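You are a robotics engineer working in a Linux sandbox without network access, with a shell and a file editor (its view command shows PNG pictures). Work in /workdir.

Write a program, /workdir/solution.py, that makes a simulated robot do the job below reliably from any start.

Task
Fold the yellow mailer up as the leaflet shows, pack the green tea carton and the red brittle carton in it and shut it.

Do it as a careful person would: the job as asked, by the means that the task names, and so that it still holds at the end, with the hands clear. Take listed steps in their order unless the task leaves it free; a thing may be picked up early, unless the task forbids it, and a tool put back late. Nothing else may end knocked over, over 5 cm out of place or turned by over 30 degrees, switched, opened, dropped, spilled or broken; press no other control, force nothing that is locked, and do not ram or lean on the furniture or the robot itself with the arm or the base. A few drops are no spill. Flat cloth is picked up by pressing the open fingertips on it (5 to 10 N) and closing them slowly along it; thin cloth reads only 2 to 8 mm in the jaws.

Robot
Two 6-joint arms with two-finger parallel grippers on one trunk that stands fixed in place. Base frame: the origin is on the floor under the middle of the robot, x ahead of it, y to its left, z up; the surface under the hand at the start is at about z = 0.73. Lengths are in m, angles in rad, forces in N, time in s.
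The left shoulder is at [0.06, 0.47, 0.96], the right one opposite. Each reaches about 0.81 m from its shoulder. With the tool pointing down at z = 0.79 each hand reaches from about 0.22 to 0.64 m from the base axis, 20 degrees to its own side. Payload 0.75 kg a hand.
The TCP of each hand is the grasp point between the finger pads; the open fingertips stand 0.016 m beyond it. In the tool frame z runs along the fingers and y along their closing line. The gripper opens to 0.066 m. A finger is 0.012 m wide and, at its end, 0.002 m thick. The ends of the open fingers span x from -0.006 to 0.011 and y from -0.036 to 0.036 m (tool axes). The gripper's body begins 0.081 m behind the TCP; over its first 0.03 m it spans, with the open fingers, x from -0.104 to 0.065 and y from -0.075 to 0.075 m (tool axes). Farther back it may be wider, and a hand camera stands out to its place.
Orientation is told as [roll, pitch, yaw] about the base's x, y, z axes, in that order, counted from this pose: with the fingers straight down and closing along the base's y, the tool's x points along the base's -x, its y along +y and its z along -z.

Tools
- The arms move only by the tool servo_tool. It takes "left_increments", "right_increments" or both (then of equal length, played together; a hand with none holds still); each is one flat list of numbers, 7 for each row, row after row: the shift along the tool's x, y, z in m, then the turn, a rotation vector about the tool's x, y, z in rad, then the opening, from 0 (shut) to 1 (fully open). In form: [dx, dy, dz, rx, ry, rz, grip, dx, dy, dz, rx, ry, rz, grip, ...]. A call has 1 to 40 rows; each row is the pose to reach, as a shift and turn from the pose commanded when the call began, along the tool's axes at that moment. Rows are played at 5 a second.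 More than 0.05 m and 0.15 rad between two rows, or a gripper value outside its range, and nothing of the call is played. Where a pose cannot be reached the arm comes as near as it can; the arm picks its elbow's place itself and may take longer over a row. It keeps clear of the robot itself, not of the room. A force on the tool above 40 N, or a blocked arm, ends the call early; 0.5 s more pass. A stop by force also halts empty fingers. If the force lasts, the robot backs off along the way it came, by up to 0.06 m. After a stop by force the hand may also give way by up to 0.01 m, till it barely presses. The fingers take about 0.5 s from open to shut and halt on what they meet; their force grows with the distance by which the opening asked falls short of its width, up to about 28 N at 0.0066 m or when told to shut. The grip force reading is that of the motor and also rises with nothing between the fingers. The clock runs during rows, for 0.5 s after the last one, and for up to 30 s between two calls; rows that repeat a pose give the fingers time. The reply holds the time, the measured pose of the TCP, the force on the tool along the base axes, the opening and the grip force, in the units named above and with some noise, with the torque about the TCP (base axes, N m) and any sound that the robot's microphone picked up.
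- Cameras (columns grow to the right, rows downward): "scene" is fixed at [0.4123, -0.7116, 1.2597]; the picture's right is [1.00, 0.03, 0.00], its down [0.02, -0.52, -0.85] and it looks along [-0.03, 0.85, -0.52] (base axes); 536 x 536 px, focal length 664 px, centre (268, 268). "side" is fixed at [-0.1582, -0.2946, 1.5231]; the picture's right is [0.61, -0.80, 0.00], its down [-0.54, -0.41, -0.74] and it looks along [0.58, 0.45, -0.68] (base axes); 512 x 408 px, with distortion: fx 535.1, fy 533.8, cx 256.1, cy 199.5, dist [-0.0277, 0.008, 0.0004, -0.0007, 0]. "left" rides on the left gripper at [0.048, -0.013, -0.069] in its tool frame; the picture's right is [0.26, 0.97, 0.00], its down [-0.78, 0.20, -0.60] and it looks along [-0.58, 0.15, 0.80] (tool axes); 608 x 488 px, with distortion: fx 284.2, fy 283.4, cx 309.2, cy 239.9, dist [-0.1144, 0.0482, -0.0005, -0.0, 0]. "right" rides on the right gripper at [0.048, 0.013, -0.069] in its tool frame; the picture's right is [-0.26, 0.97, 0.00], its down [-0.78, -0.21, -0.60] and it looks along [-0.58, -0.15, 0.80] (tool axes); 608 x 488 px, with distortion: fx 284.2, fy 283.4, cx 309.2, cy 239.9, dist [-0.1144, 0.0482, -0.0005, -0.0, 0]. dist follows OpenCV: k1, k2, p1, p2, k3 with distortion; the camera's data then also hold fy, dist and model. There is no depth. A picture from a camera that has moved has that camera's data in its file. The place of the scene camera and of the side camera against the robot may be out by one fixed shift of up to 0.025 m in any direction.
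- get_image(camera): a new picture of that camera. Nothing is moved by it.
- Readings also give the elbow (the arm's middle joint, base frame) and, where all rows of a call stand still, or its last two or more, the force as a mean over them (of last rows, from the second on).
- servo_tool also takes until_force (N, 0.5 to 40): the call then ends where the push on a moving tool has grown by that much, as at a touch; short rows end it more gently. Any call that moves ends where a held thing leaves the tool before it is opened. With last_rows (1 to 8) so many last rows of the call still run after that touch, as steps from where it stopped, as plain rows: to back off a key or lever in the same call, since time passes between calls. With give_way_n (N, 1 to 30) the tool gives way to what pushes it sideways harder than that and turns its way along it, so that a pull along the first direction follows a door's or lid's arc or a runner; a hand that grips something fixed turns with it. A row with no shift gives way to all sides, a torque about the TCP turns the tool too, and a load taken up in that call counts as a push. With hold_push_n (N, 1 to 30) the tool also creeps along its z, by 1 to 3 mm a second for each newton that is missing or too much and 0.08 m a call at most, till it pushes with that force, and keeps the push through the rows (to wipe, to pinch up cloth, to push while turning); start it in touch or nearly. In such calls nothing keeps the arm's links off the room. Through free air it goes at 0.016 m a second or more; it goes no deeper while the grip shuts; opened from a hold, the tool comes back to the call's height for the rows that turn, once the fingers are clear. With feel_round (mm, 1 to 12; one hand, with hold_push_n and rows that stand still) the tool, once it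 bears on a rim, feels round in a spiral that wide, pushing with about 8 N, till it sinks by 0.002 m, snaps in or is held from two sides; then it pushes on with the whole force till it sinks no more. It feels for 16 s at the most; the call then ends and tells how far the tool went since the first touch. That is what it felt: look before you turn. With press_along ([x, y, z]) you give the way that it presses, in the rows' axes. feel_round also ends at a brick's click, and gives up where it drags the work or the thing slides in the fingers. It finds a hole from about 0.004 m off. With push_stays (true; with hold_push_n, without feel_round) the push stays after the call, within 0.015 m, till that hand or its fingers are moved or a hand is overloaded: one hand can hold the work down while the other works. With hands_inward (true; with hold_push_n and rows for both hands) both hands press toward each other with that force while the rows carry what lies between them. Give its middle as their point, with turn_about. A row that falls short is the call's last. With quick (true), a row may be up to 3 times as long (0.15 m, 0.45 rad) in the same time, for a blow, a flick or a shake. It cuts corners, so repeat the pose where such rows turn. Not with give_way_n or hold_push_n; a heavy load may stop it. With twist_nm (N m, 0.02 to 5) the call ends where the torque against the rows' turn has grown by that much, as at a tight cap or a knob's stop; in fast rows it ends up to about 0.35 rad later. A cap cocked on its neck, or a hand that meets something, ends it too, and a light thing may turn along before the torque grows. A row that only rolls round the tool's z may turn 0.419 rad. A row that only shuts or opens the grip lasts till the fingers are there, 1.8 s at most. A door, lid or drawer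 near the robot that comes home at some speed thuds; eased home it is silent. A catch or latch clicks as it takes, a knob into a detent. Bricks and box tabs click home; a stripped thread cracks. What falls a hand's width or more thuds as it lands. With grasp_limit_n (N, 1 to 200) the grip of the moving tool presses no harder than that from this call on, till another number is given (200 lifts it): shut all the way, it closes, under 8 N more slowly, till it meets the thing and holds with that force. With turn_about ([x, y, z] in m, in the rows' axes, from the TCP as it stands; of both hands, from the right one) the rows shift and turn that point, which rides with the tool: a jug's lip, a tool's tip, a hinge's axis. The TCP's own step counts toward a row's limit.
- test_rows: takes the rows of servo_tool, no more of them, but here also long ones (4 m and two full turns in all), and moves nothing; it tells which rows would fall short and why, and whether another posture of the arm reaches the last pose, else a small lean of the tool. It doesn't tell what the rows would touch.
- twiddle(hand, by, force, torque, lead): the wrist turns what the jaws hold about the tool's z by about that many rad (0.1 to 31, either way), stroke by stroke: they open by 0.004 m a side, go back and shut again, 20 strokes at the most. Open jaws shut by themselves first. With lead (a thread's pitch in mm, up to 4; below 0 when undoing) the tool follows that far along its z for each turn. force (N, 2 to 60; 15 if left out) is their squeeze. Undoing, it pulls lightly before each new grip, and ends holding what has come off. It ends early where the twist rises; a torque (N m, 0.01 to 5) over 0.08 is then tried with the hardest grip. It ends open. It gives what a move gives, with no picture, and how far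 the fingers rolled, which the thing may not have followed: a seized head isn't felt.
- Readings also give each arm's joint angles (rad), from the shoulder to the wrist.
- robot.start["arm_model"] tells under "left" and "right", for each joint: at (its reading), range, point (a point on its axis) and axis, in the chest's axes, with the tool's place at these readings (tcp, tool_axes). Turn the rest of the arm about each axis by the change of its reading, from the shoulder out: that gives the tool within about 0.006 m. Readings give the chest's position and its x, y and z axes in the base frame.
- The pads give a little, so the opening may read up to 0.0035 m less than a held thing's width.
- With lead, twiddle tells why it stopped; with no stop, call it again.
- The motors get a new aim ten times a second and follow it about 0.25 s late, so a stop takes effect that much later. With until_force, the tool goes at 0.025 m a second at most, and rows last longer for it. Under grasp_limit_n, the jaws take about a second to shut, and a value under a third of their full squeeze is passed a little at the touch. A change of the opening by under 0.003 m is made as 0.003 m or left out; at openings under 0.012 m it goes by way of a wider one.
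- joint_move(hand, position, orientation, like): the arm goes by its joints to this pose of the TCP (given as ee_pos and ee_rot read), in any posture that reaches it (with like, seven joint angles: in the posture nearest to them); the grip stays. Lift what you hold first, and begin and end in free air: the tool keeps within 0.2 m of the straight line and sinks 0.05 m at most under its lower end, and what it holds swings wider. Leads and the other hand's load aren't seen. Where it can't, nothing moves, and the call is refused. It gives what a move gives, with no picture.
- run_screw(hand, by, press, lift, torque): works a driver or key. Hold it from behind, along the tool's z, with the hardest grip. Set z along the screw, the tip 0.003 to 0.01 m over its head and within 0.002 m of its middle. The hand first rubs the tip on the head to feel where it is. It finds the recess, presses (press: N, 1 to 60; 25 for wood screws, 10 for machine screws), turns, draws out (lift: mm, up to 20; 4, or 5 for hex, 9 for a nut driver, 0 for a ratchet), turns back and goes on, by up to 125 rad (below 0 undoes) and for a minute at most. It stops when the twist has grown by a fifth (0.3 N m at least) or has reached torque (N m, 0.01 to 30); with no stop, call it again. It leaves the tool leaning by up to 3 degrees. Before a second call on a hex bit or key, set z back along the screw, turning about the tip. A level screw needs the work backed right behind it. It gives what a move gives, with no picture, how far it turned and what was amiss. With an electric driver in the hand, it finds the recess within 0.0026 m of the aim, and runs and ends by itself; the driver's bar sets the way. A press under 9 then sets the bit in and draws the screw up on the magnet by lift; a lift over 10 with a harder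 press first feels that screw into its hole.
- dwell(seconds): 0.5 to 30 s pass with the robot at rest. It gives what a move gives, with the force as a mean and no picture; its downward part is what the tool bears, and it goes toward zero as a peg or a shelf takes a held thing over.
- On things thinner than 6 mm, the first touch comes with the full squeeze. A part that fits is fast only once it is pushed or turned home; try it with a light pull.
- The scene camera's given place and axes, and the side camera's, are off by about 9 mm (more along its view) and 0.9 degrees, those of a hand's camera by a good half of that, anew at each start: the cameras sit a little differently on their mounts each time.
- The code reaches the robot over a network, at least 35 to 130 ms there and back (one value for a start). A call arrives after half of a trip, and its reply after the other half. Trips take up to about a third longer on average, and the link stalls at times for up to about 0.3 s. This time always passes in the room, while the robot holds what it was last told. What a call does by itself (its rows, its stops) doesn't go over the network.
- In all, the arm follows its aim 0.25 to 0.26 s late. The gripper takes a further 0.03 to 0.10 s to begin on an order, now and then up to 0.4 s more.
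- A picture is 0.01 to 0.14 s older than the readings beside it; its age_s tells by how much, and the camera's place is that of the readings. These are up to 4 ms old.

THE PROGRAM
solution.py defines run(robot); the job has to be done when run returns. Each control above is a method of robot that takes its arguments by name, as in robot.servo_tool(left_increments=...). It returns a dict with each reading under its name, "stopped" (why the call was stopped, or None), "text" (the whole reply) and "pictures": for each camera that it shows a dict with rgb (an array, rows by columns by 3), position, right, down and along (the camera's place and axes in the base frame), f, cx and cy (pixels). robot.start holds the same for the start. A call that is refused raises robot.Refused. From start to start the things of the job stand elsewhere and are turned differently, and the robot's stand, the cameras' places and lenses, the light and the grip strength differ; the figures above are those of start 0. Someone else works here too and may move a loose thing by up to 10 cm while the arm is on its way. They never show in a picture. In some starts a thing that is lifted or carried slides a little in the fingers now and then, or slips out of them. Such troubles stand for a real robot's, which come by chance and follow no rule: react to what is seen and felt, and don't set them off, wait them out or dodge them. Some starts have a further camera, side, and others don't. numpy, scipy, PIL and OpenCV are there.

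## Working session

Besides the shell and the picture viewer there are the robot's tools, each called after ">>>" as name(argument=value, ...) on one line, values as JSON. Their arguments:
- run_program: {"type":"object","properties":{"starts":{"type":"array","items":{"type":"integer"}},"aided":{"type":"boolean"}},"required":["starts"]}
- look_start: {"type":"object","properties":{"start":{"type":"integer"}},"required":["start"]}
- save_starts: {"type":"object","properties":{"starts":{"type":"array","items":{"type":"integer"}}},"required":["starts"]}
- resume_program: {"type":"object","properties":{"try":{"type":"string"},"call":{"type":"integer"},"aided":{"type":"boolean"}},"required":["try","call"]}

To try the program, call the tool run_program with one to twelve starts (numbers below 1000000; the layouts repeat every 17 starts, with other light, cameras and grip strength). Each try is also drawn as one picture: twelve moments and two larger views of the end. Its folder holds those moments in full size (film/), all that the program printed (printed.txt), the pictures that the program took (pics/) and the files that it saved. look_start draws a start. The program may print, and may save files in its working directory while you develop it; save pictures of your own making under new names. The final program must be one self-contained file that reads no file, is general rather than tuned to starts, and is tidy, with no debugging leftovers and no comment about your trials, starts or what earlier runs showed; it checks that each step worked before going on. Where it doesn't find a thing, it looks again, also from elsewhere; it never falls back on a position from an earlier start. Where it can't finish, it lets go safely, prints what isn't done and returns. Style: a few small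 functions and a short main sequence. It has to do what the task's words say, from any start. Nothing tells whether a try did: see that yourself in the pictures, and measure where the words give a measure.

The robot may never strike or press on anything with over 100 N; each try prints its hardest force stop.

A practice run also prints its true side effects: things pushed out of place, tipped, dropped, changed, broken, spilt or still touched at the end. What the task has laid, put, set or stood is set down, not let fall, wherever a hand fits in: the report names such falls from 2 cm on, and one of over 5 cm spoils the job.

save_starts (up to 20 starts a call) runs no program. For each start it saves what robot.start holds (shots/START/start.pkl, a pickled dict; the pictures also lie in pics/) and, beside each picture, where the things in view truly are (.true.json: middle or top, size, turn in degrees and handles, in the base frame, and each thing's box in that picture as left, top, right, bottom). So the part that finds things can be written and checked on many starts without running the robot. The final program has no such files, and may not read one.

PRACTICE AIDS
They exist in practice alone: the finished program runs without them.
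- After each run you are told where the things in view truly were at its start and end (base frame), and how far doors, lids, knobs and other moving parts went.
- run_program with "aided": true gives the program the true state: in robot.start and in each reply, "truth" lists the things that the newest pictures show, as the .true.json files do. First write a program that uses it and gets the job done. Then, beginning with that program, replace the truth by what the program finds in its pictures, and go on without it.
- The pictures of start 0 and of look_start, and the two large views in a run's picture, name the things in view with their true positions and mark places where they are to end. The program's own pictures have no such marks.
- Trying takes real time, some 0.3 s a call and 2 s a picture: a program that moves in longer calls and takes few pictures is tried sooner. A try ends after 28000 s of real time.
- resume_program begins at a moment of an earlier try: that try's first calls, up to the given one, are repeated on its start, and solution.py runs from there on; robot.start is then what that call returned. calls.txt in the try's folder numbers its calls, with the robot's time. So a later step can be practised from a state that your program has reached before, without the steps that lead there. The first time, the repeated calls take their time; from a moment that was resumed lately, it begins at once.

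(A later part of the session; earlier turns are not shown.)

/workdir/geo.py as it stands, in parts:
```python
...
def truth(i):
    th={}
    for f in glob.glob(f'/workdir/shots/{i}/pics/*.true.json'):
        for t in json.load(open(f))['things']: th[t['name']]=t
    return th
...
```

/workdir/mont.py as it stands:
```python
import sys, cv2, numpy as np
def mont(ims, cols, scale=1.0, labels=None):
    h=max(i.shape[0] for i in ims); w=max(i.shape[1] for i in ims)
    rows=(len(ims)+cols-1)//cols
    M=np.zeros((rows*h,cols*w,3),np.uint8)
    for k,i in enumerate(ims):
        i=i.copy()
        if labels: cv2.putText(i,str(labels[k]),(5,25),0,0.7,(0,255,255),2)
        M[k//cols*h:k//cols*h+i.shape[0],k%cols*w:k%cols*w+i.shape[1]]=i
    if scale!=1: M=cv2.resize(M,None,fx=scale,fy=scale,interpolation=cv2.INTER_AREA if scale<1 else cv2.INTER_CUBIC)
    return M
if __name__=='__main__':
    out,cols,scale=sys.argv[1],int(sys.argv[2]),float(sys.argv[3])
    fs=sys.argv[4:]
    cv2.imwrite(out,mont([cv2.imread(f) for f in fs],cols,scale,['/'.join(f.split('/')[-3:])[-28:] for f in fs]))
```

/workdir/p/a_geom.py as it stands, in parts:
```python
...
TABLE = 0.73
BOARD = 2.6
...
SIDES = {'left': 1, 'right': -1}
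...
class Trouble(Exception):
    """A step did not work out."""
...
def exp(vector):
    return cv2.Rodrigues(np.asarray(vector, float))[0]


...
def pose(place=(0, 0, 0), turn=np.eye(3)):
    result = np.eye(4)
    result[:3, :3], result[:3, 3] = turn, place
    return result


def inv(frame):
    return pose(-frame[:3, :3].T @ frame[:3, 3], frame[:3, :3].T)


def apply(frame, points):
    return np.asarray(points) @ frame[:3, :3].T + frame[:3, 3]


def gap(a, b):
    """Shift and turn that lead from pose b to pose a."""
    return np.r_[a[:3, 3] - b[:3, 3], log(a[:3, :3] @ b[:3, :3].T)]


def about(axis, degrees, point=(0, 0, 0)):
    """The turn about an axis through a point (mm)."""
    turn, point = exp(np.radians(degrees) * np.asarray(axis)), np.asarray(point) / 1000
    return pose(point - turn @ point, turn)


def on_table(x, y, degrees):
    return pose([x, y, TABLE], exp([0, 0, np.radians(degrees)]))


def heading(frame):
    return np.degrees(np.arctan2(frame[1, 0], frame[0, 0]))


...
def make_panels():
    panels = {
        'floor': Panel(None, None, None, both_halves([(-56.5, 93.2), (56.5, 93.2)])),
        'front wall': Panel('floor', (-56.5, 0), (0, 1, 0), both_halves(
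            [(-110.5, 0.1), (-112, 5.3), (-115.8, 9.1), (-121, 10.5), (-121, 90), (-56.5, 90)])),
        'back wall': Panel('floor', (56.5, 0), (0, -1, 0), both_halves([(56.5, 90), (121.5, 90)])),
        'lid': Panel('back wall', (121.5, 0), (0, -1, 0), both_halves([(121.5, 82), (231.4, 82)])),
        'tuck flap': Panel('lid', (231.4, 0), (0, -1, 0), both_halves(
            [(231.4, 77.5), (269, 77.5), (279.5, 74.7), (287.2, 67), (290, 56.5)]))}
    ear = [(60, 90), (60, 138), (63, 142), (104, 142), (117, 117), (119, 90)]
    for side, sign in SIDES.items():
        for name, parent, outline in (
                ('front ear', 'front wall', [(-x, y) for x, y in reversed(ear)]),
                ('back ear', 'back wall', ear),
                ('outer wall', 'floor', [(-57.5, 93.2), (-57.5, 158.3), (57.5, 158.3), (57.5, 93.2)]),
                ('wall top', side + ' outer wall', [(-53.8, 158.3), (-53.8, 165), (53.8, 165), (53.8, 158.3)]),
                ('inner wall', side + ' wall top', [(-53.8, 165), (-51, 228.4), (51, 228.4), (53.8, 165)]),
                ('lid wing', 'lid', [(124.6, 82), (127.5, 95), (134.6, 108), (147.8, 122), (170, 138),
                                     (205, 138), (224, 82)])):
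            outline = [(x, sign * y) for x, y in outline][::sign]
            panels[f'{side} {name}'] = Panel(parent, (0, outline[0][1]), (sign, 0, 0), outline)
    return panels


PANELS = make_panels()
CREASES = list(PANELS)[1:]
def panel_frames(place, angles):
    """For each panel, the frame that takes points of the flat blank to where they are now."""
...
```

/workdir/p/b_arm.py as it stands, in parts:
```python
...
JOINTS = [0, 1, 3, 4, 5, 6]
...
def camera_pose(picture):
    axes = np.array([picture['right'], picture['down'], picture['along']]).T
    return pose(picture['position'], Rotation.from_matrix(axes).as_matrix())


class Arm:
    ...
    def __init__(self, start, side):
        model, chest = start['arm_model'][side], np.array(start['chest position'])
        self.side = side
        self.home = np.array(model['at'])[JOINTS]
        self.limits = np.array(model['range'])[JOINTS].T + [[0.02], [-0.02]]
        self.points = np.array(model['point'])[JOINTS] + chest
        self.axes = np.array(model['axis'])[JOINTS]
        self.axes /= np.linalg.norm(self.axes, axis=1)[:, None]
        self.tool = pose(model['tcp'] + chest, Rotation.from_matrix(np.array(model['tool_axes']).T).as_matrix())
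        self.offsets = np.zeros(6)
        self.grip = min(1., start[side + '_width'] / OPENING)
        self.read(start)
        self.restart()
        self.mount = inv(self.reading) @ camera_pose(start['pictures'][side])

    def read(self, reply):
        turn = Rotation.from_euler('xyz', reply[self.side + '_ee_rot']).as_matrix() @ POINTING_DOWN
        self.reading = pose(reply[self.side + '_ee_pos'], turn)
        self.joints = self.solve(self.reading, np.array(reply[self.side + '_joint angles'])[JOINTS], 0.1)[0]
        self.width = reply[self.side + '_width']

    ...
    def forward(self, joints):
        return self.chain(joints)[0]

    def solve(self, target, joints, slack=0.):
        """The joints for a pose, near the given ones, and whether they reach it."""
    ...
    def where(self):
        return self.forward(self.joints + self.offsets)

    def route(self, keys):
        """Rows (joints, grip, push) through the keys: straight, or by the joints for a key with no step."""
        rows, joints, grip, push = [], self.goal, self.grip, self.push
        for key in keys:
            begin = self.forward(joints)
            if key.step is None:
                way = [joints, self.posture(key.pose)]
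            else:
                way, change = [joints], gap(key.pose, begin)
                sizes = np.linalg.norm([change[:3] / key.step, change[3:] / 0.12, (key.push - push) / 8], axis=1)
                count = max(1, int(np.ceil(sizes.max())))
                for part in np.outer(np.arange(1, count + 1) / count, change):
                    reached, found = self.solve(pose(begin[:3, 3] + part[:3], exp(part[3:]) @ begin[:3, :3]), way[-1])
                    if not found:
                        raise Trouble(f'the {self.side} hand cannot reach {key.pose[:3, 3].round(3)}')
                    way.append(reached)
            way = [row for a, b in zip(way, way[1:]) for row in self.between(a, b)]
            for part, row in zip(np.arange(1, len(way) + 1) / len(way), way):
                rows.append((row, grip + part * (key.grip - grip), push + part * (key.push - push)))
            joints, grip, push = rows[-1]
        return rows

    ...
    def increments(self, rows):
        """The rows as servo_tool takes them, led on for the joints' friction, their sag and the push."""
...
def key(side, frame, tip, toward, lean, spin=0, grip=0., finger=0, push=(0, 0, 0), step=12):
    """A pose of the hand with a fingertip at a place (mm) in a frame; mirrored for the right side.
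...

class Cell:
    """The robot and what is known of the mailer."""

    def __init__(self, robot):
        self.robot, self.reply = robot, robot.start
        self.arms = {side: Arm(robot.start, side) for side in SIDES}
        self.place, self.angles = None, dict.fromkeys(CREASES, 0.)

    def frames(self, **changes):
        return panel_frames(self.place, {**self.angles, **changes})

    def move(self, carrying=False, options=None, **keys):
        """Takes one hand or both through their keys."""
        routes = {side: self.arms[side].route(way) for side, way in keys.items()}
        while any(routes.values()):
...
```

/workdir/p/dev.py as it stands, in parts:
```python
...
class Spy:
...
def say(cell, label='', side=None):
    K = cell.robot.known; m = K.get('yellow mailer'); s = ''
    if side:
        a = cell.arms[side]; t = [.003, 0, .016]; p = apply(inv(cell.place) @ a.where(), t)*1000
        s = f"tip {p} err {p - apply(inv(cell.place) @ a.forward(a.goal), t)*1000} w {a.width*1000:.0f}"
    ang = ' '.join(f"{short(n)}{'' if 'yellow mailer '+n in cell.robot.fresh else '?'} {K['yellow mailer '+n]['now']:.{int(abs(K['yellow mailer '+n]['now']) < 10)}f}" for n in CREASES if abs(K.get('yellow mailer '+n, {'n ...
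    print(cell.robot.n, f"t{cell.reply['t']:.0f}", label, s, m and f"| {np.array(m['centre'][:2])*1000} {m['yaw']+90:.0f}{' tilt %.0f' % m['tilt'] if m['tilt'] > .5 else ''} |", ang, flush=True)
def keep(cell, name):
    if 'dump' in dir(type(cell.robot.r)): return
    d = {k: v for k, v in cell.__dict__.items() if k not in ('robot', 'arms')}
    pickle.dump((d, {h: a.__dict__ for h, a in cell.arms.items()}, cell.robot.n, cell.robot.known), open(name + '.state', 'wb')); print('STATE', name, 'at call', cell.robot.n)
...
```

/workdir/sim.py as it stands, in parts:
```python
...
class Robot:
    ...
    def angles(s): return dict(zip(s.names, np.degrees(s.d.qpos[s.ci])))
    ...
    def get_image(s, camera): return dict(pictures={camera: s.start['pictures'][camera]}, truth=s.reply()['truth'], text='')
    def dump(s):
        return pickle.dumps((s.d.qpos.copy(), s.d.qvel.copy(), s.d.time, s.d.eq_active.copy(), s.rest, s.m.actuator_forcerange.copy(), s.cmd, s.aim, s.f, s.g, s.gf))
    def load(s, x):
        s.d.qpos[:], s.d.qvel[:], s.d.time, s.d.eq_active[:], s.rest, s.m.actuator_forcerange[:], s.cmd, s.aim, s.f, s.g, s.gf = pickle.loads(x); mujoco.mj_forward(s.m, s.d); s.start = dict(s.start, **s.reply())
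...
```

View /workdir/v/a.png

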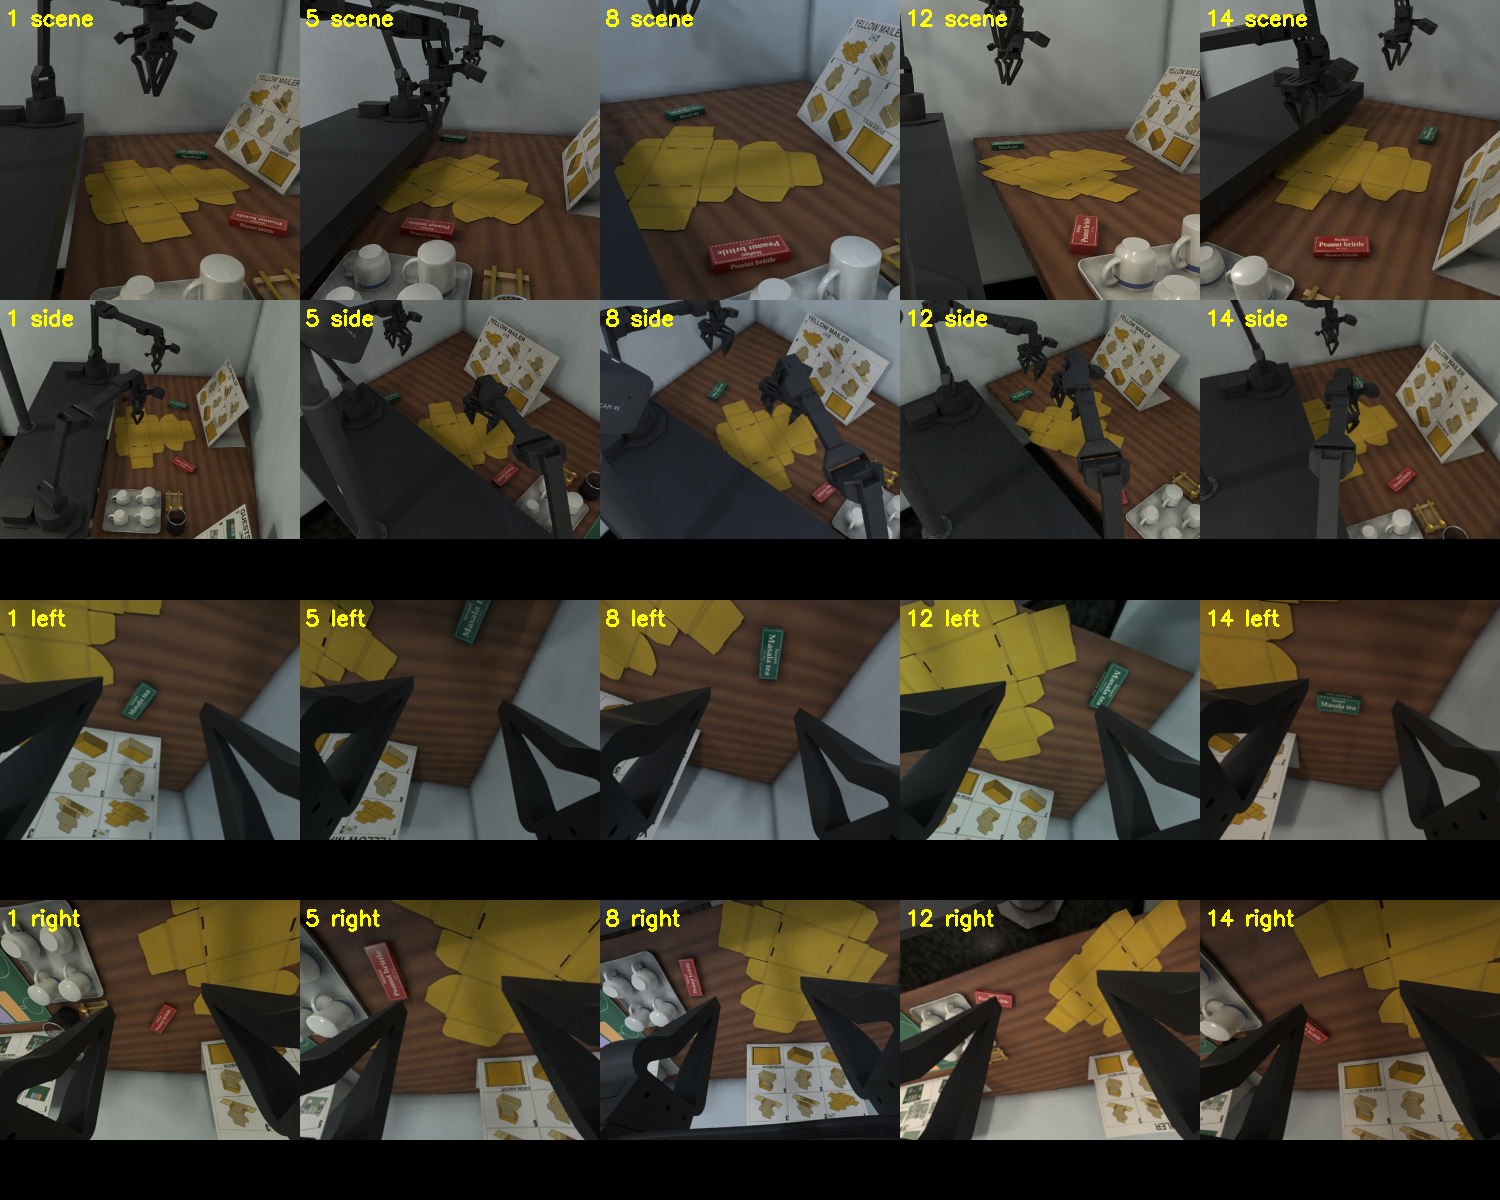

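View /workdir/v/b.png

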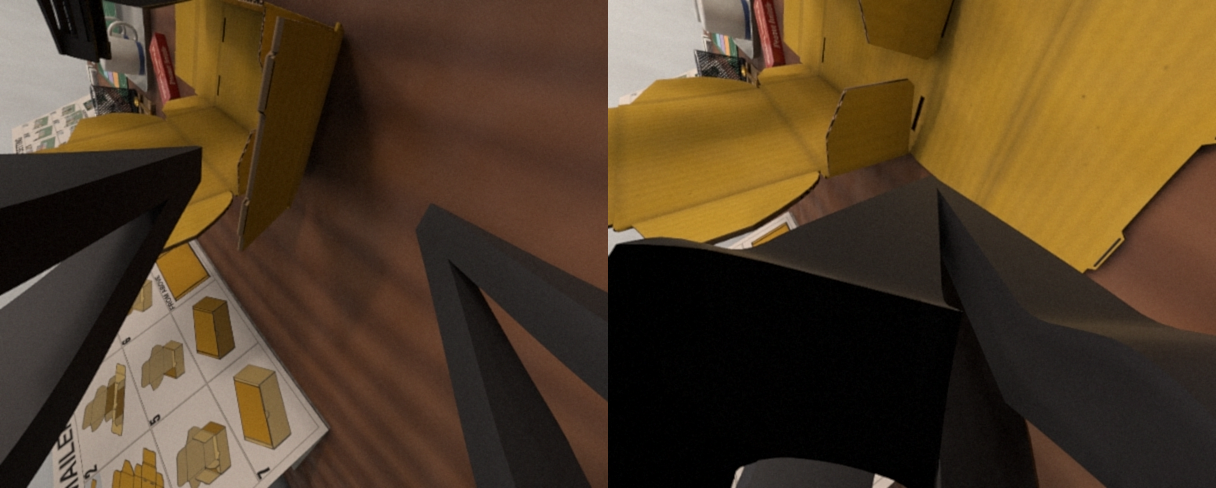

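```bash
cd /workdir && python3 - <<'E'
s=open('p/a_geom.py').read()
s=s.replace("""[(-53.8, 165), (-51, 228.4), (51, 228.4), (53.8, 165)]),""","""inner),""")
s=s.replace("""    for side, sign in SIDES.items():
        for name""","""    inner = [(-53.8, 165), (-51, 228.4), (-40, 228.4), (-38.5, 231), (-21, 231), (-19.5, 228.4)]
    inner += [(-x, y) for x, y in reversed(inner)]
    for side, sign in SIDES.items():
        for name""")
s=s.replace('''def about(axis''','''def moved(frame, change):
    return pose(frame[:3, 3] + change[:3], exp(change[3:]) @ frame[:3, :3])


def unit(vectors):
    return vectors / (np.linalg.norm(vectors, axis=-1, keepdims=True) + 1e-12)


def about(axis''')
open('p/a_geom.py','w').write(s)
s=open('p/b_arm.py').read()
s=s.replace("pose(begin[:3, 3] + part[:3], exp(part[3:]) @ begin[:3, :3])","moved(begin, part)")
s=s.replace("""np.array(model['axis'])[JOINTS]
        self.axes /= np.linalg.norm(self.axes, axis=1)[:, None]""","""unit(np.array(model['axis'])[JOINTS])""")
a=s.index('class Cell'); cell=s[a:]; s=s[:a].rstrip()+'\n'
open('p/b_arm.py','w').write(s); open('p/d_cell.py','w').write('\n\n# ---------------------------------------------------------------- the cell\n\n'+cell.rstrip()+'\n')
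E
cat > p/c_see.py <<'E'


# ---------------------------------------------------------------- seeing the mailer

NAMES = list(PANELS)
Edges = namedtuple('Edges', 'panel points outward joins')
Fit = namedtuple('Fit', 'score share place angles cameras information')


def lineage(name):
    return lineage(PANELS[name].parent) + [name] if name else []


def sides_of(outline):
    """Start, end and outward normal of each side of an outline."""
    starts = np.array(outline, float)
    ends = np.roll(starts, -1, axis=0)
    turning = np.sign(np.sum(starts[:, 0] * ends[:, 1] - starts[:, 1] * ends[:, 0]))
    return starts, ends, unit(ends - starts)[:, ::-1] * (turning, -turning)


def make_edges(spacing=4):
    """Points along the panels' outlines and the floor's slots, with the panel that each is joined to."""
    slots = [[(a * 18, b * 84.3), (a * 41.3, b * 84.3), (a * 41.3, b * 89.2), (a * 18, b * 89.2)]
             for a in (1, -1) for b in (1, -1)]
    loops = [(index, panel.outline, 1) for index, panel in enumerate(PANELS.values())] + [(0, slot, -1) for slot in slots]
    found = []
    for index, outline, sign in loops:
        for start, end, normal in zip(*sides_of(outline)):
            count = int(np.linalg.norm(end - start) / spacing)
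            for point in start + np.outer((np.arange(count) + 0.5) / max(count, 1), end - start):
                beyond = [other for other, panel in enumerate(PANELS.values())
                          if cv2.pointPolygonTest(np.float32(panel.outline), tuple(point + 0.7 * normal), False) > 0]
                joins = -2 if sign < 0 else beyond[0] if beyond else -1
                found.append((index, np.r_[point, BOARD / 2] / 1000, np.r_[sign * normal, 0], joins))
    return Edges(*map(np.array, zip(*found)))


EDGES = make_edges()
HULLS = [sides_of(cv2.convexHull(np.float32(panel.outline))[:, 0] / 1000) for panel in PANELS.values()]
HANGS_ON = np.array([[crease in lineage(name) for crease in CREASES] for name in NAMES])


def first_hit(frames, eye, points):
    """Along the ray to each point: how far behind the point the first panel lies, and which it is."""
    parts = np.full((len(NAMES), len(points)), np.inf)
    for name, frame in frames.items():
        index = NAMES.index(name)
        starts, _, normals = HULLS[index]
        origin, rays = apply(inv(frame), eye), (points - eye) @ frame[:3, :3]
        part = (BOARD / 2000 - origin[2]) / (rays[:, 2] + 1e-12)
        spots = origin[:2] + part[:, None] * rays[:, :2]
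        inside = (spots @ normals.T < np.sum(starts * normals, axis=1)).all(axis=1) & (part > 0)
        parts[index, inside] = part[inside]
    behind = (parts.min(axis=0) - 1) * np.linalg.norm(points - eye, axis=1)
    return behind, np.where(np.isfinite(behind), parts.argmin(axis=0), -3)


def disc(radius):
    return cv2.getStructuringElement(cv2.MORPH_ELLIPSE, (2 * radius + 1, 2 * radius + 1))


class View:
    """A picture, what its pixels show, the pose of its camera and the doubt in that pose."""

    def __init__(self, picture, frame, doubt):
        self.frame, self.doubt = frame, np.repeat(doubt, 3)
        self.focal = np.array([picture['f'], picture.get('fy', picture['f'])])
        self.centre, self.distortion = np.array([picture['cx'], picture['cy']]), picture.get('dist', [0] * 5)
        rgb = np.float32(picture['rgb'])
        smooth = cv2.GaussianBlur(rgb, (0, 0), 1.2)
        self.red, self.green, self.blue = np.moveaxis(smooth / (smooth.sum(axis=2, keepdims=True) + 12), 2, 0)
        self.yellow = (self.green - self.blue > 0.17) & (self.red > self.green - 0.06)
        grey = np.uint8((np.abs(self.red - self.blue) < 0.11) & (np.abs(self.red - self.green) < 0.1))
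        self.hidden = cv2.dilate(cv2.morphologyEx(grey, cv2.MORPH_OPEN, disc(5)), disc(4)) > 0
        yellowness = cv2.GaussianBlur(rgb[..., 1] - rgb[..., 2], (0, 0), 0.8)
        weight = cv2.dilate(np.uint8(self.yellow), disc(2)) * ~self.hidden / (cv2.dilate(yellowness, disc(3)).clip(0) + 15)
        self.slopes = np.dstack([cv2.Sobel(yellowness, -1, *way) / 4 * weight for way in ((1, 0), (0, 1))])

    def project(self, points, frame=None):
        """Pixels of points in the base frame; far outside the picture for those not ahead of the camera."""
        local = apply(inv(self.frame if frame is None else frame), points)
        flat = local[..., :2] / np.maximum(local[..., 2:], 1e-4)
        square = np.sum(flat ** 2, axis=-1, keepdims=True).clip(0, 4)
        k1, k2, p1, p2, _ = self.distortion
        flat = flat * (1 + k1 * square + k2 * square ** 2 + 2 * flat.clip(-2, 2) @ [[p2], [p1]]) + square * [p2, p1]
        return (flat * self.focal + self.centre).clip(-9000, 9000)

    def sample(self, image, pixels, outside=0):
        pixels = np.float32(pixels)
        return cv2.remap(np.float32(image) if image.dtype == bool else image, pixels.reshape(-1, *pixels.shape[-2:]),
                         None, cv2.INTER_LINEAR, borderValue=outside).reshape(*pixels.shape[:-1], *image.shape[2:])

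    def outline(self, frames, camera):
        """The mailer's edges that the camera should show: panel, place, outward direction and more."""
        eye = camera[:3, 3]
        edges = Edges(*(column[np.isin(EDGES.panel, [NAMES.index(name) for name in frames])] for column in EDGES))
        stack = np.array([frames.get(name, np.eye(4)) for name in NAMES])[edges.panel]
        points = np.einsum('nij,nj->ni', stack[:, :3, :3], edges.points) + stack[:, :3, 3]
        outward, faces = np.einsum('nij,nj->ni', stack[:, :3, :3], edges.outward), stack[:, :3, 2]
        rays, along = unit(points - eye), np.cross(faces, outward)
        across, facing = unit(np.cross(along, rays)), np.sum(faces * rays, axis=1)
        across *= np.sign(np.sum(across * outward, axis=1))[:, None]
        behind, met = first_hit(frames, eye, points + 0.0035 * across)
        crease = edges.joins >= 0
        shown = (first_hit(frames, eye, points - 0.0015 * outward)[0] > -0.002) & (np.abs(facing) > 0.1)
        shown &= (edges.joins == -2) | ((behind > 0.003) & (met != edges.joins))
        shown &= ~crease | np.isin(edges.joins, [NAMES.index(name) for name in frames])
        points = points + BOARD / 2000 * np.where(crease[:, None], across, -np.sign(facing)[:, None] * faces)
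        either = (met >= 0) & (edges.joins != -2) & (crease | (np.sum(outward * rays, axis=1) > -0.2))
        shown &= self.sample(self.hidden, self.project(points, camera), 1) < 0.1
        return [column[shown] for column in (edges.panel, points, across, along, either)]

    def match(self, frames, camera, reach):
        """Seeks each edge within reach (m) in the picture.

        Gives the panels, the points, how the pixel miss changes as a point moves, the miss, the pixels
        per metre, each edge's weight and how clearly it was found.
        """
        panels, points, across, along, either = self.outline(frames, camera)
        if not len(points):
            return panels, points, points, *np.zeros((4, 0))
        pixels = self.project(points, camera)
        change = np.stack([self.project(points + step, camera) - pixels for step in np.eye(3) * 1e-4], axis=2) / 1e-4
        tangent = np.einsum('nij,nj->ni', change, along)
        normal = unit(tangent)[:, ::-1] * (1, -1)
        scale = np.einsum('ni,nij,nj->n', normal, change, across)
        normal, scale = normal * np.sign(scale)[:, None], np.abs(scale)
        window = np.clip(reach * scale, 1.5, 45)[:, None]
        steps = np.arange(-1.3 * window.max() - 1, 1.3 * window.max() + 1, 0.6)
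        slopes = self.sample(self.slopes, pixels[:, None] + steps[:, None] * normal[:, None])
        drop = -np.sum(slopes * normal[:, None], axis=2)
        drop = np.where(either[:, None], np.abs(drop), drop.clip(0)) * (drop / (np.linalg.norm(slopes, axis=2) + 1e-6)) ** 6
        peaks = (drop >= np.roll(drop, 1, axis=1)) & (drop >= np.roll(drop, -1, axis=1))
        clear = peaks * np.clip((drop - 0.03) / np.where(either, 0.08, 0.2)[:, None], 0, 1) * np.exp(-(steps / window) ** 2)
        best, rows = (clear * (1 + drop)).argmax(axis=1).clip(1, len(steps) - 2), np.arange(len(points))
        before, peak, after = (drop[rows, best + side] for side in (-1, 0, 1))
        miss = steps[best] + 0.3 * np.clip((before - after) / np.minimum(before - 2 * peak + after, -1e-6), -1, 1)
        weight = np.minimum(1, np.linalg.norm(tangent, axis=1) * 0.004 / 6)
        return panels, points, np.einsum('ni,nij->nj', normal, change), miss, scale, weight, clear[rows, best]


def rate(views, cameras, frames, reach):
    """How well the pictures bear out the mailer's edges, and the share of them that is found."""
    matches = [view.match(frames, camera, reach) for view, camera in zip(views, cameras)]
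    found, sought = sum(match[5] @ match[6] for match in matches), sum(match[5].sum() for match in matches)
    return found - 0.3 * sought, found / (sought + 5)


def fit(views, place, angles, doubt, reaches, unknown=()):
    """Fits the mailer's place, its creases and the cameras' poses to the edges in the views.

    The doubt is that of the place (6 numbers) and of the creases; panels on unknown creases are left out.
    """
    spread = np.concatenate([doubt] + [view.doubt for view in views])
    state, first = np.zeros(len(spread)), len(doubt)

    def model():
        bent = {name: angles[name] + np.degrees(change) for name, change in zip(CREASES, state[6:])}
        frames = panel_frames(moved(place, state[:6]), bent)
        cameras = [moved(view.frame, change) for view, change in zip(views, state[first:].reshape(-1, 6))]
        return bent, frames, {name: frames[name] for name in NAMES if not set(lineage(name)) & set(unknown)}, cameras
    for reach in reaches:
        _, frames, known, cameras = model()
        hinges = np.array([apply(frames[name], np.r_[PANELS[name].hinge, BOARD / 2] / 1000) for name in CREASES])
        axes = np.array([frames[name][:3, :3] @ PANELS[name].axis for name in CREASES])
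        blocks = []
        for index, (view, camera) in enumerate(zip(views, cameras)):
            panels, points, sense, miss, scale, weight, clear = view.match(known, camera, reach)
            rows = np.zeros((len(points), len(state)))
            rows[:, :6] = np.c_[sense, np.cross(points - frames['floor'][:3, 3], sense)]
            rows[:, 6:first] = np.einsum('ni,nci->nc', sense, np.cross(axes, points[:, None] - hinges)) * HANGS_ON[panels]
            rows[:, first + 6 * index:][:, :6] = -np.c_[sense, np.cross(points - camera[:3, 3], sense)]
            noise = np.hypot(0.4, scale * reach / 4)
            blocks.append((rows / noise[:, None], miss / noise, weight * np.sqrt(clear) / 3))
        rows, misses, weights = (np.concatenate(column) for column in zip(*blocks))
        change = np.zeros(len(state))
        for _ in range(6):
            weighted = rows.T * weights / (1 + (misses - rows @ change) ** 2)
            information = weighted @ rows + np.diag(spread ** -2.)
            change = np.linalg.solve(information, weighted @ misses - state / spread ** 2)
        state += change
    bent, frames, known, cameras = model()
    score, share = rate(views, cameras, known, 0.002)
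    return Fit(score - np.sum((state / spread) ** 2) / 2, share, frames['floor'], bent, cameras, information)


def table_grid(height, step):
    x, y = np.meshgrid(np.arange(0, 0.85, step), np.arange(-0.45, 0.75, step))
    return np.dstack([x, y, np.full_like(x, TABLE + height)])


def find_blank(views, step=0.004):
    """The place at which the flat blank covers the most yellow and the least of the table."""
    grid = table_grid(0, step)
    votes = sum(view.sample(np.float32(2 * view.yellow - 1) * ~view.hidden, view.project(grid)) for view in views)
    found = []
    for degrees in range(-180, 180, 3):
        mask = np.zeros((161, 161), np.float32)
        for panel in PANELS.values():
            corners = np.array(panel.outline) / 1000 @ on_table(0, 0, degrees)[:2, :2].T
            cv2.fillPoly(mask, [np.int32((corners / step + 80) * 16)], 1, shift=4)
        fits = cv2.filter2D(votes, -1, 1.5 * mask - 0.5 * cv2.dilate(mask, disc(6)), borderType=cv2.BORDER_CONSTANT)
        found.append((fits.max() / mask.sum(), *grid.reshape(-1, 3)[fits.argmax(), :2], degrees))
    score, x, y, degrees = max(found)
    if score < 0.15:
        raise Trouble('the flat mailer is not in sight')
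    return on_table(x, y, degrees)
E
cat > lib.py <<'E'
"loads the program parts for offline work"
import glob as _g, pickle, json, sys, time
for _f in sorted(_g.glob('/workdir/p/[a-w]_*.py')) + ['/workdir/p/dev.py']: exec(compile(open(_f).read(), _f, 'exec'))
from mont import mont
import geo
def load_pic(path):
    c = json.load(open(path[:-4] + '.json')); c['rgb'] = cv2.imread(path)[..., ::-1].copy(); return c
def draw(view, rgb, frames, camera, reach=.002):
    im = cv2.resize(rgb[..., ::-1], None, fx=2, fy=2); im[cv2.resize(np.uint8(view.hidden), None, fx=2, fy=2) > 0] //= np.uint8([1, 2, 2])
    m = view.match(frames, camera, reach)
    for p, c in zip(view.project(m[1], camera), m[6]): cv2.circle(im, tuple(np.int32((p*2+.5)*8)), 14, (0, 255, 0) if c > .5 else (0, 0, 255), -1, shift=3)
    return im
E
python3 - <<'E'
from lib import *
for n in range(17):
    st=geo.start(n); m=geo.truth(n)['yellow mailer']; t=time.time()
    V={c:View(p,camera_pose(p),(.012,.02)) for c,p in st['pictures'].items()}
    out=[]
    for cs in (list(V),['scene']):
        P=find_blank([V[c] for c in cs]); out.append(np.r_[(P[:2,3]-m['centre'][:2])*1000, heading(P)-m['yaw']-90])
    f=fit([V['scene']],P,dict.fromkeys(CREASES,0),np.r_[[1e-5]*22],(.02,.012,.008,.005,.003,.002,.002))
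    print(n,list(V),*out,round(f.score),round(f.share,2),round(time.time()-t,1))
E
```

```text
0 ['scene', 'right', 'left', 'side'] [21. 29.  0.] [21. 45.  0.] 67 0.71 1.3
1 ['scene', 'right', 'left', 'side'] [-10.  14.   0.] [ 2. 18.  0.] 74 0.7 1.5
2 ['scene', 'right', 'left', 'side'] [-20.   9.   2.] [-24.   9.   2.] 80 0.8 1.3
3 ['scene', 'right', 'left', 'side'] [-7.  8. -2.] [-15.  44.   1.] 63 0.78 1.4
4 ['scene', 'right', 'left', 'side'] [16. 44.  2.] [24. 68. -1.] 91 0.78 1.3
5 ['scene', 'right', 'left', 'side'] [ 2. 28. -4.] [-10.  44.  -1.] 54 0.7 1.2
6 ['scene', 'right', 'left', 'side'] [-20.  27.   1.] [-40.  71.   1.] 27 0.61 1.2
7 ['scene', 'right', 'left', 'side'] [ 6. 20.  0.] [38. 44.  0.] 48 0.66 1.2
8 ['scene', 'right', 'left', 'side'] [-9. -9.  1.] [-9. -5.  1.] 83 0.74 1.2
9 ['scene', 'right', 'left', 'side'] [-8. -7.  1.] [-20. -27.   1.] 69 0.7 1.2
10 ['scene', 'right', 'left', 'side'] [  4. -13.  -1.] [  8. -17.  -1.] 44 0.62 1.2
11 ['scene', 'right', 'left', 'side'] [ 8. 10.  0.] [20. 26.  0.] 66 0.7 1.2
12 ['scene', 'right', 'left', 'side'] [-5. -6.  0.] [23. 58.  0.] 53 0.67 1.4
13 ['scene', 'right', 'left', 'side'] [-5.  8. -1.] [-5. 24. -1.] 92 0.79 1.2
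14 ['scene', 'right', 'left', 'side'] [-7. 32.  0.] [-15.  36.   0.] 62 0.68 1.2
15 ['scene', 'right', 'left', 'side'] [5. 7. 4.] [13. 31.  1.] 38 0.64 1.2
16 ['scene', 'right', 'left', 'side'] [29.  6. -1.] [37. -2. -1.] 82 0.79 1.2
```

```bash
cd /workdir && python3 - <<'E'
s=open('p/d_cell.py').read()
s=s.replace("""        self.place, self.angles = None, dict.fromkeys(CREASES, 0.)
""","""        self.place, self.angles = None, dict.fromkeys(CREASES, 0.)
        self.fixed = {name: camera_pose(picture) for name, picture in robot.start['pictures'].items() if name not in SIDES}

    def view(self, camera, doubt=(0.002, 0.005)):
        picture = self.robot.get_image(camera=camera)['pictures'][camera]
        frame = self.fixed[camera] if camera in self.fixed else self.arms[camera].where() @ self.arms[camera].mount
        return View(picture, frame, doubt)
""")
s+='''

# ---------------------------------------------------------------- calibration

FLAT = dict.fromkeys(CREASES, 0.)
RIGID = np.full(6 + len(CREASES), 1e-6)
NARROWING = (0.02, 0.014, 0.01, 0.006, 0.004, 0.0025, 0.0015, 0.0015)
CALIBRATION_POSES = (((0.02, 0.14, 0.19), -80, 25, 180), ((0, 0.13, 0.09), -90, 35, 115), ((0.04, 0.14, 0.08), -85, 45, -130),
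                     ((-0.01, 0.15, 0.11), -140, 20, -155), ((0.06, 0.14, 0.07), -100, 62, -100), ((0.02, 0.11, 0.09), -50, 40, 150))
Sighting = namedtuple('Sighting', 'side joints camera weights')


def place_camera(view, place, search):
    """The pose of a view's camera in the frame of the flat blank, and the weights of its errors."""
    starts = [place] + ([find_blank([view])] if search else [])
    best = max((fit([view], start, FLAT, RIGID, NARROWING) for start in starts), key=lambda found: found.score)
    if best.score < 15 or best.share < 0.5:
        raise Trouble('the flat mailer is not seen clearly')
    spread = np.linalg.inv(best.information[-6:, -6:]) + np.diag(np.repeat([0.0004, 0.002], 3) ** 2)
    return inv(best.place) @ best.cameras[0], np.linalg.cholesky(np.linalg.inv(spread)).T


def adjust_arms(cell, sightings, mounts, place):
    """Finds the joint offsets, the camera mounts and the blank's place that explain the sightings."""
    spread = np.r_[np.tile([.015, .015, .015, .05, .04, .05, .004, .004, .009, .008, .008, .008], 2), .03, .03, .002, .05]

    def misses(scaled):
        values = scaled * spread
        for (side, arm), own in zip(cell.arms.items(), values[:24].reshape(2, 12)):
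            arm.offsets, arm.mount = own[:6], mounts[side] @ pose(own[6:9], exp(own[9:]))
        cell.place = moved(place, np.r_[values[24:27], 0, 0, values[27]])
        return np.concatenate([scaled] + [
            weights @ gap(cell.arms[side].forward(joints + cell.arms[side].offsets) @ cell.arms[side].mount, cell.place @ camera)
            for side, joints, camera, weights in sightings])
    before = {side: arm.offsets for side, arm in cell.arms.items()}
    left_over = misses(least_squares(misses, np.zeros(len(spread)), loss='soft_l1', f_scale=2).x)[len(spread):]
    for side, arm in cell.arms.items():
        arm.goal = arm.goal + arm.offsets - before[side]
    return np.sqrt(np.mean(left_over.reshape(-1, 6) ** 2, axis=1))


def calibrate(cell):
    """Looks at the flat blank from several poses to learn where the hands truly are. Gives the views."""
    mounts = {side: arm.mount for side, arm in cell.arms.items()}
    place = cell.place = find_blank([cell.view(camera) for camera in (*cell.fixed, *SIDES)])
    middle = pose([np.clip(place[0, 3], 0.32, 0.36), np.clip(place[1, 3], 0.08, 0.13), TABLE])
    sightings, views = [], []
    for number, (tip, *posture) in enumerate(CALIBRATION_POSES):
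        cell.move(**{side: [key(side, middle, np.array(tip) * 1000, *posture, grip=1, step=None)] for side in SIDES})
        for side, arm in cell.arms.items():
            view = cell.view(side, (0.012, 0.05) if number < 2 else (0.005, 0.02))
            try:
                sightings.append(Sighting(side, arm.joints, *place_camera(view, cell.place, number < 2)))
                views.append(view)
            except Trouble:
                print('no sighting', number, side); continue
        misfit = adjust_arms(cell, sightings, mounts, place)
    pickle.dump((sightings, mounts, place), open('sightings.pkl', 'wb')); print('misfit', misfit.round(1))
    for view, sighting in zip(views, sightings):
        view.frame = cell.place @ sighting.camera
    return views
'''
open('p/d_cell.py','w').write(s)
E
cat > p/x8.py <<'E'


def run(robot):
    cell = Cell(Spy(robot)); views = calibrate(cell)
    for a in cell.arms.values(): print((a.offsets*1000))
    print(cell.place[:3, 3]*1000, heading(cell.place)); say(cell); keep(cell, 'cal')
    pickle.dump([v.frame for v in views], open('frames.pkl', 'wb'))
E
python3 - <<'E'
from lib import *
import sim
for n in (5,12,14):
    st=geo.start(n); m=geo.truth(n)['yellow mailer']
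    class R: start=st
    c=Cell(R); middle = pose([np.clip(m['centre'][0], 0.32, 0.36), np.clip(m['centre'][1], 0.08, 0.13), TABLE])
    for tip,*po in CALIBRATION_POSES:
        for h,a in c.arms.items():
            k=key(h,middle,np.array(tip)*1000,*po,grip=1,step=None)
            try:
                rows=a.route([k]); a.increments(rows); lo=min(apply(a.forward(r[0]),[(x,y,z) for x,y,z in [(0,.075,-.081),(0,-.075,-.081),(.065,0,-.07),(-.112,0,-.1),(0,.033,.016),(0,-.033,.016)]])[:,2].min() for r in rows)
                if n==12: print(h,len(rows),np.degrees(a.goal).round(),round(lo-.73,3))
            except Trouble as e: print(n,e,tip)
print({k:{tuple(geo.truth(n)[k]['size']) for n in range(17)} for k in ('yellow mailer','green tea carton','red brittle carton')})
E
./mkp p/x8.py
```

```text
5 the left hand cannot reach [0.335 0.25  0.831] (0.02, 0.11, 0.09)
5 the right hand cannot reach [0.335 0.01  0.831] (0.02, 0.11, 0.09)
left 4 [ 20.   1. 118.  28.  52.  14.] 0.176
right 5 [50. 28. 78. 15. 53. 53.] 0.176
left 9 [ 16.  15. 129.  56.  42.  35.] 0.08
right 9 [49. 34. 93. 44. 33. 81.] 0.08
left 16 [  9.  22. 125.  70.  47. -93.] 0.062
right 16 [ 43.  37.  95.  69.  30. -59.] 0.062
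left 7 [ 23.  17. 112.  20.  62. -63.] 0.072
right 7 [ 49.  43.  65.  21.  73. -32.] 0.075
left 9 [   2.   39.  109.   68.   71. -136.] 0.056
right 10 [  35.   49.   86.   84.   54. -116.] 0.056
left 22 [ 28.  10. 140. 119.  16. -17.] 0.061
right 30 [ 59.  34.  96. -28.  12. 154.] 0.002
14 the left hand cannot reach [0.335 0.25  0.831] (0.02, 0.11, 0.09)
14 the right hand cannot reach [0.335 0.01  0.831] (0.02, 0.11, 0.09)
{'yellow mailer': {(0.186, 0.113, 0.003)}, 'green tea carton': {(0.105, 0.044, 0.019)}, 'red brittle carton': {(0.11, 0.042, 0.017)}}
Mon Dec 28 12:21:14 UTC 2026
```

```bash
cd /workdir && sed -i 's/((0.02, 0.11, 0.09), -50, 40, 150))/((0.02, 0.15, 0.11), -75, 18, 140))/' p/d_cell.py && python3 - <<'E'
from lib import *
for n in range(17):
    st=geo.start(n); m=geo.truth(n)['yellow mailer']
    class R: start=st
    c=Cell(R); middle = pose([np.clip(m['centre'][0], 0.32, 0.36), np.clip(m['centre'][1], 0.08, 0.13), TABLE]); L=[]
    for tip,*po in CALIBRATION_POSES:
        for h,a in c.arms.items():
            k=key(h,middle,np.array(tip)*1000,*po,grip=1,step=None)
            try:
                rows=a.route([k]); a.increments(rows); L.append(min(apply(a.forward(r[0]),[(x,y,z) for x,y,z in [(0,.075,-.081),(0,-.075,-.081),(.065,0,-.07),(-.112,0,-.1),(0,.033,.016),(0,-.033,.016)]])[:,2].min() for r in rows))
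            except Trouble as e: print(n,e,tip)
    print(n, round(min(L)-.73,3), end='; ')
E
./mkp p/x8.py
```

```text
0 0.048; 1 0.047; 2 0.048; 3 0.047; 4 0.048; 5 0.048; 6 0.048; 7 0.048; 8 0.048; 9 0.047; 10 0.048; 11 0.048; 12 0.048; 13 0.048; 14 0.048; 15 0.047; 16 0.047; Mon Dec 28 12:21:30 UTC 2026
```

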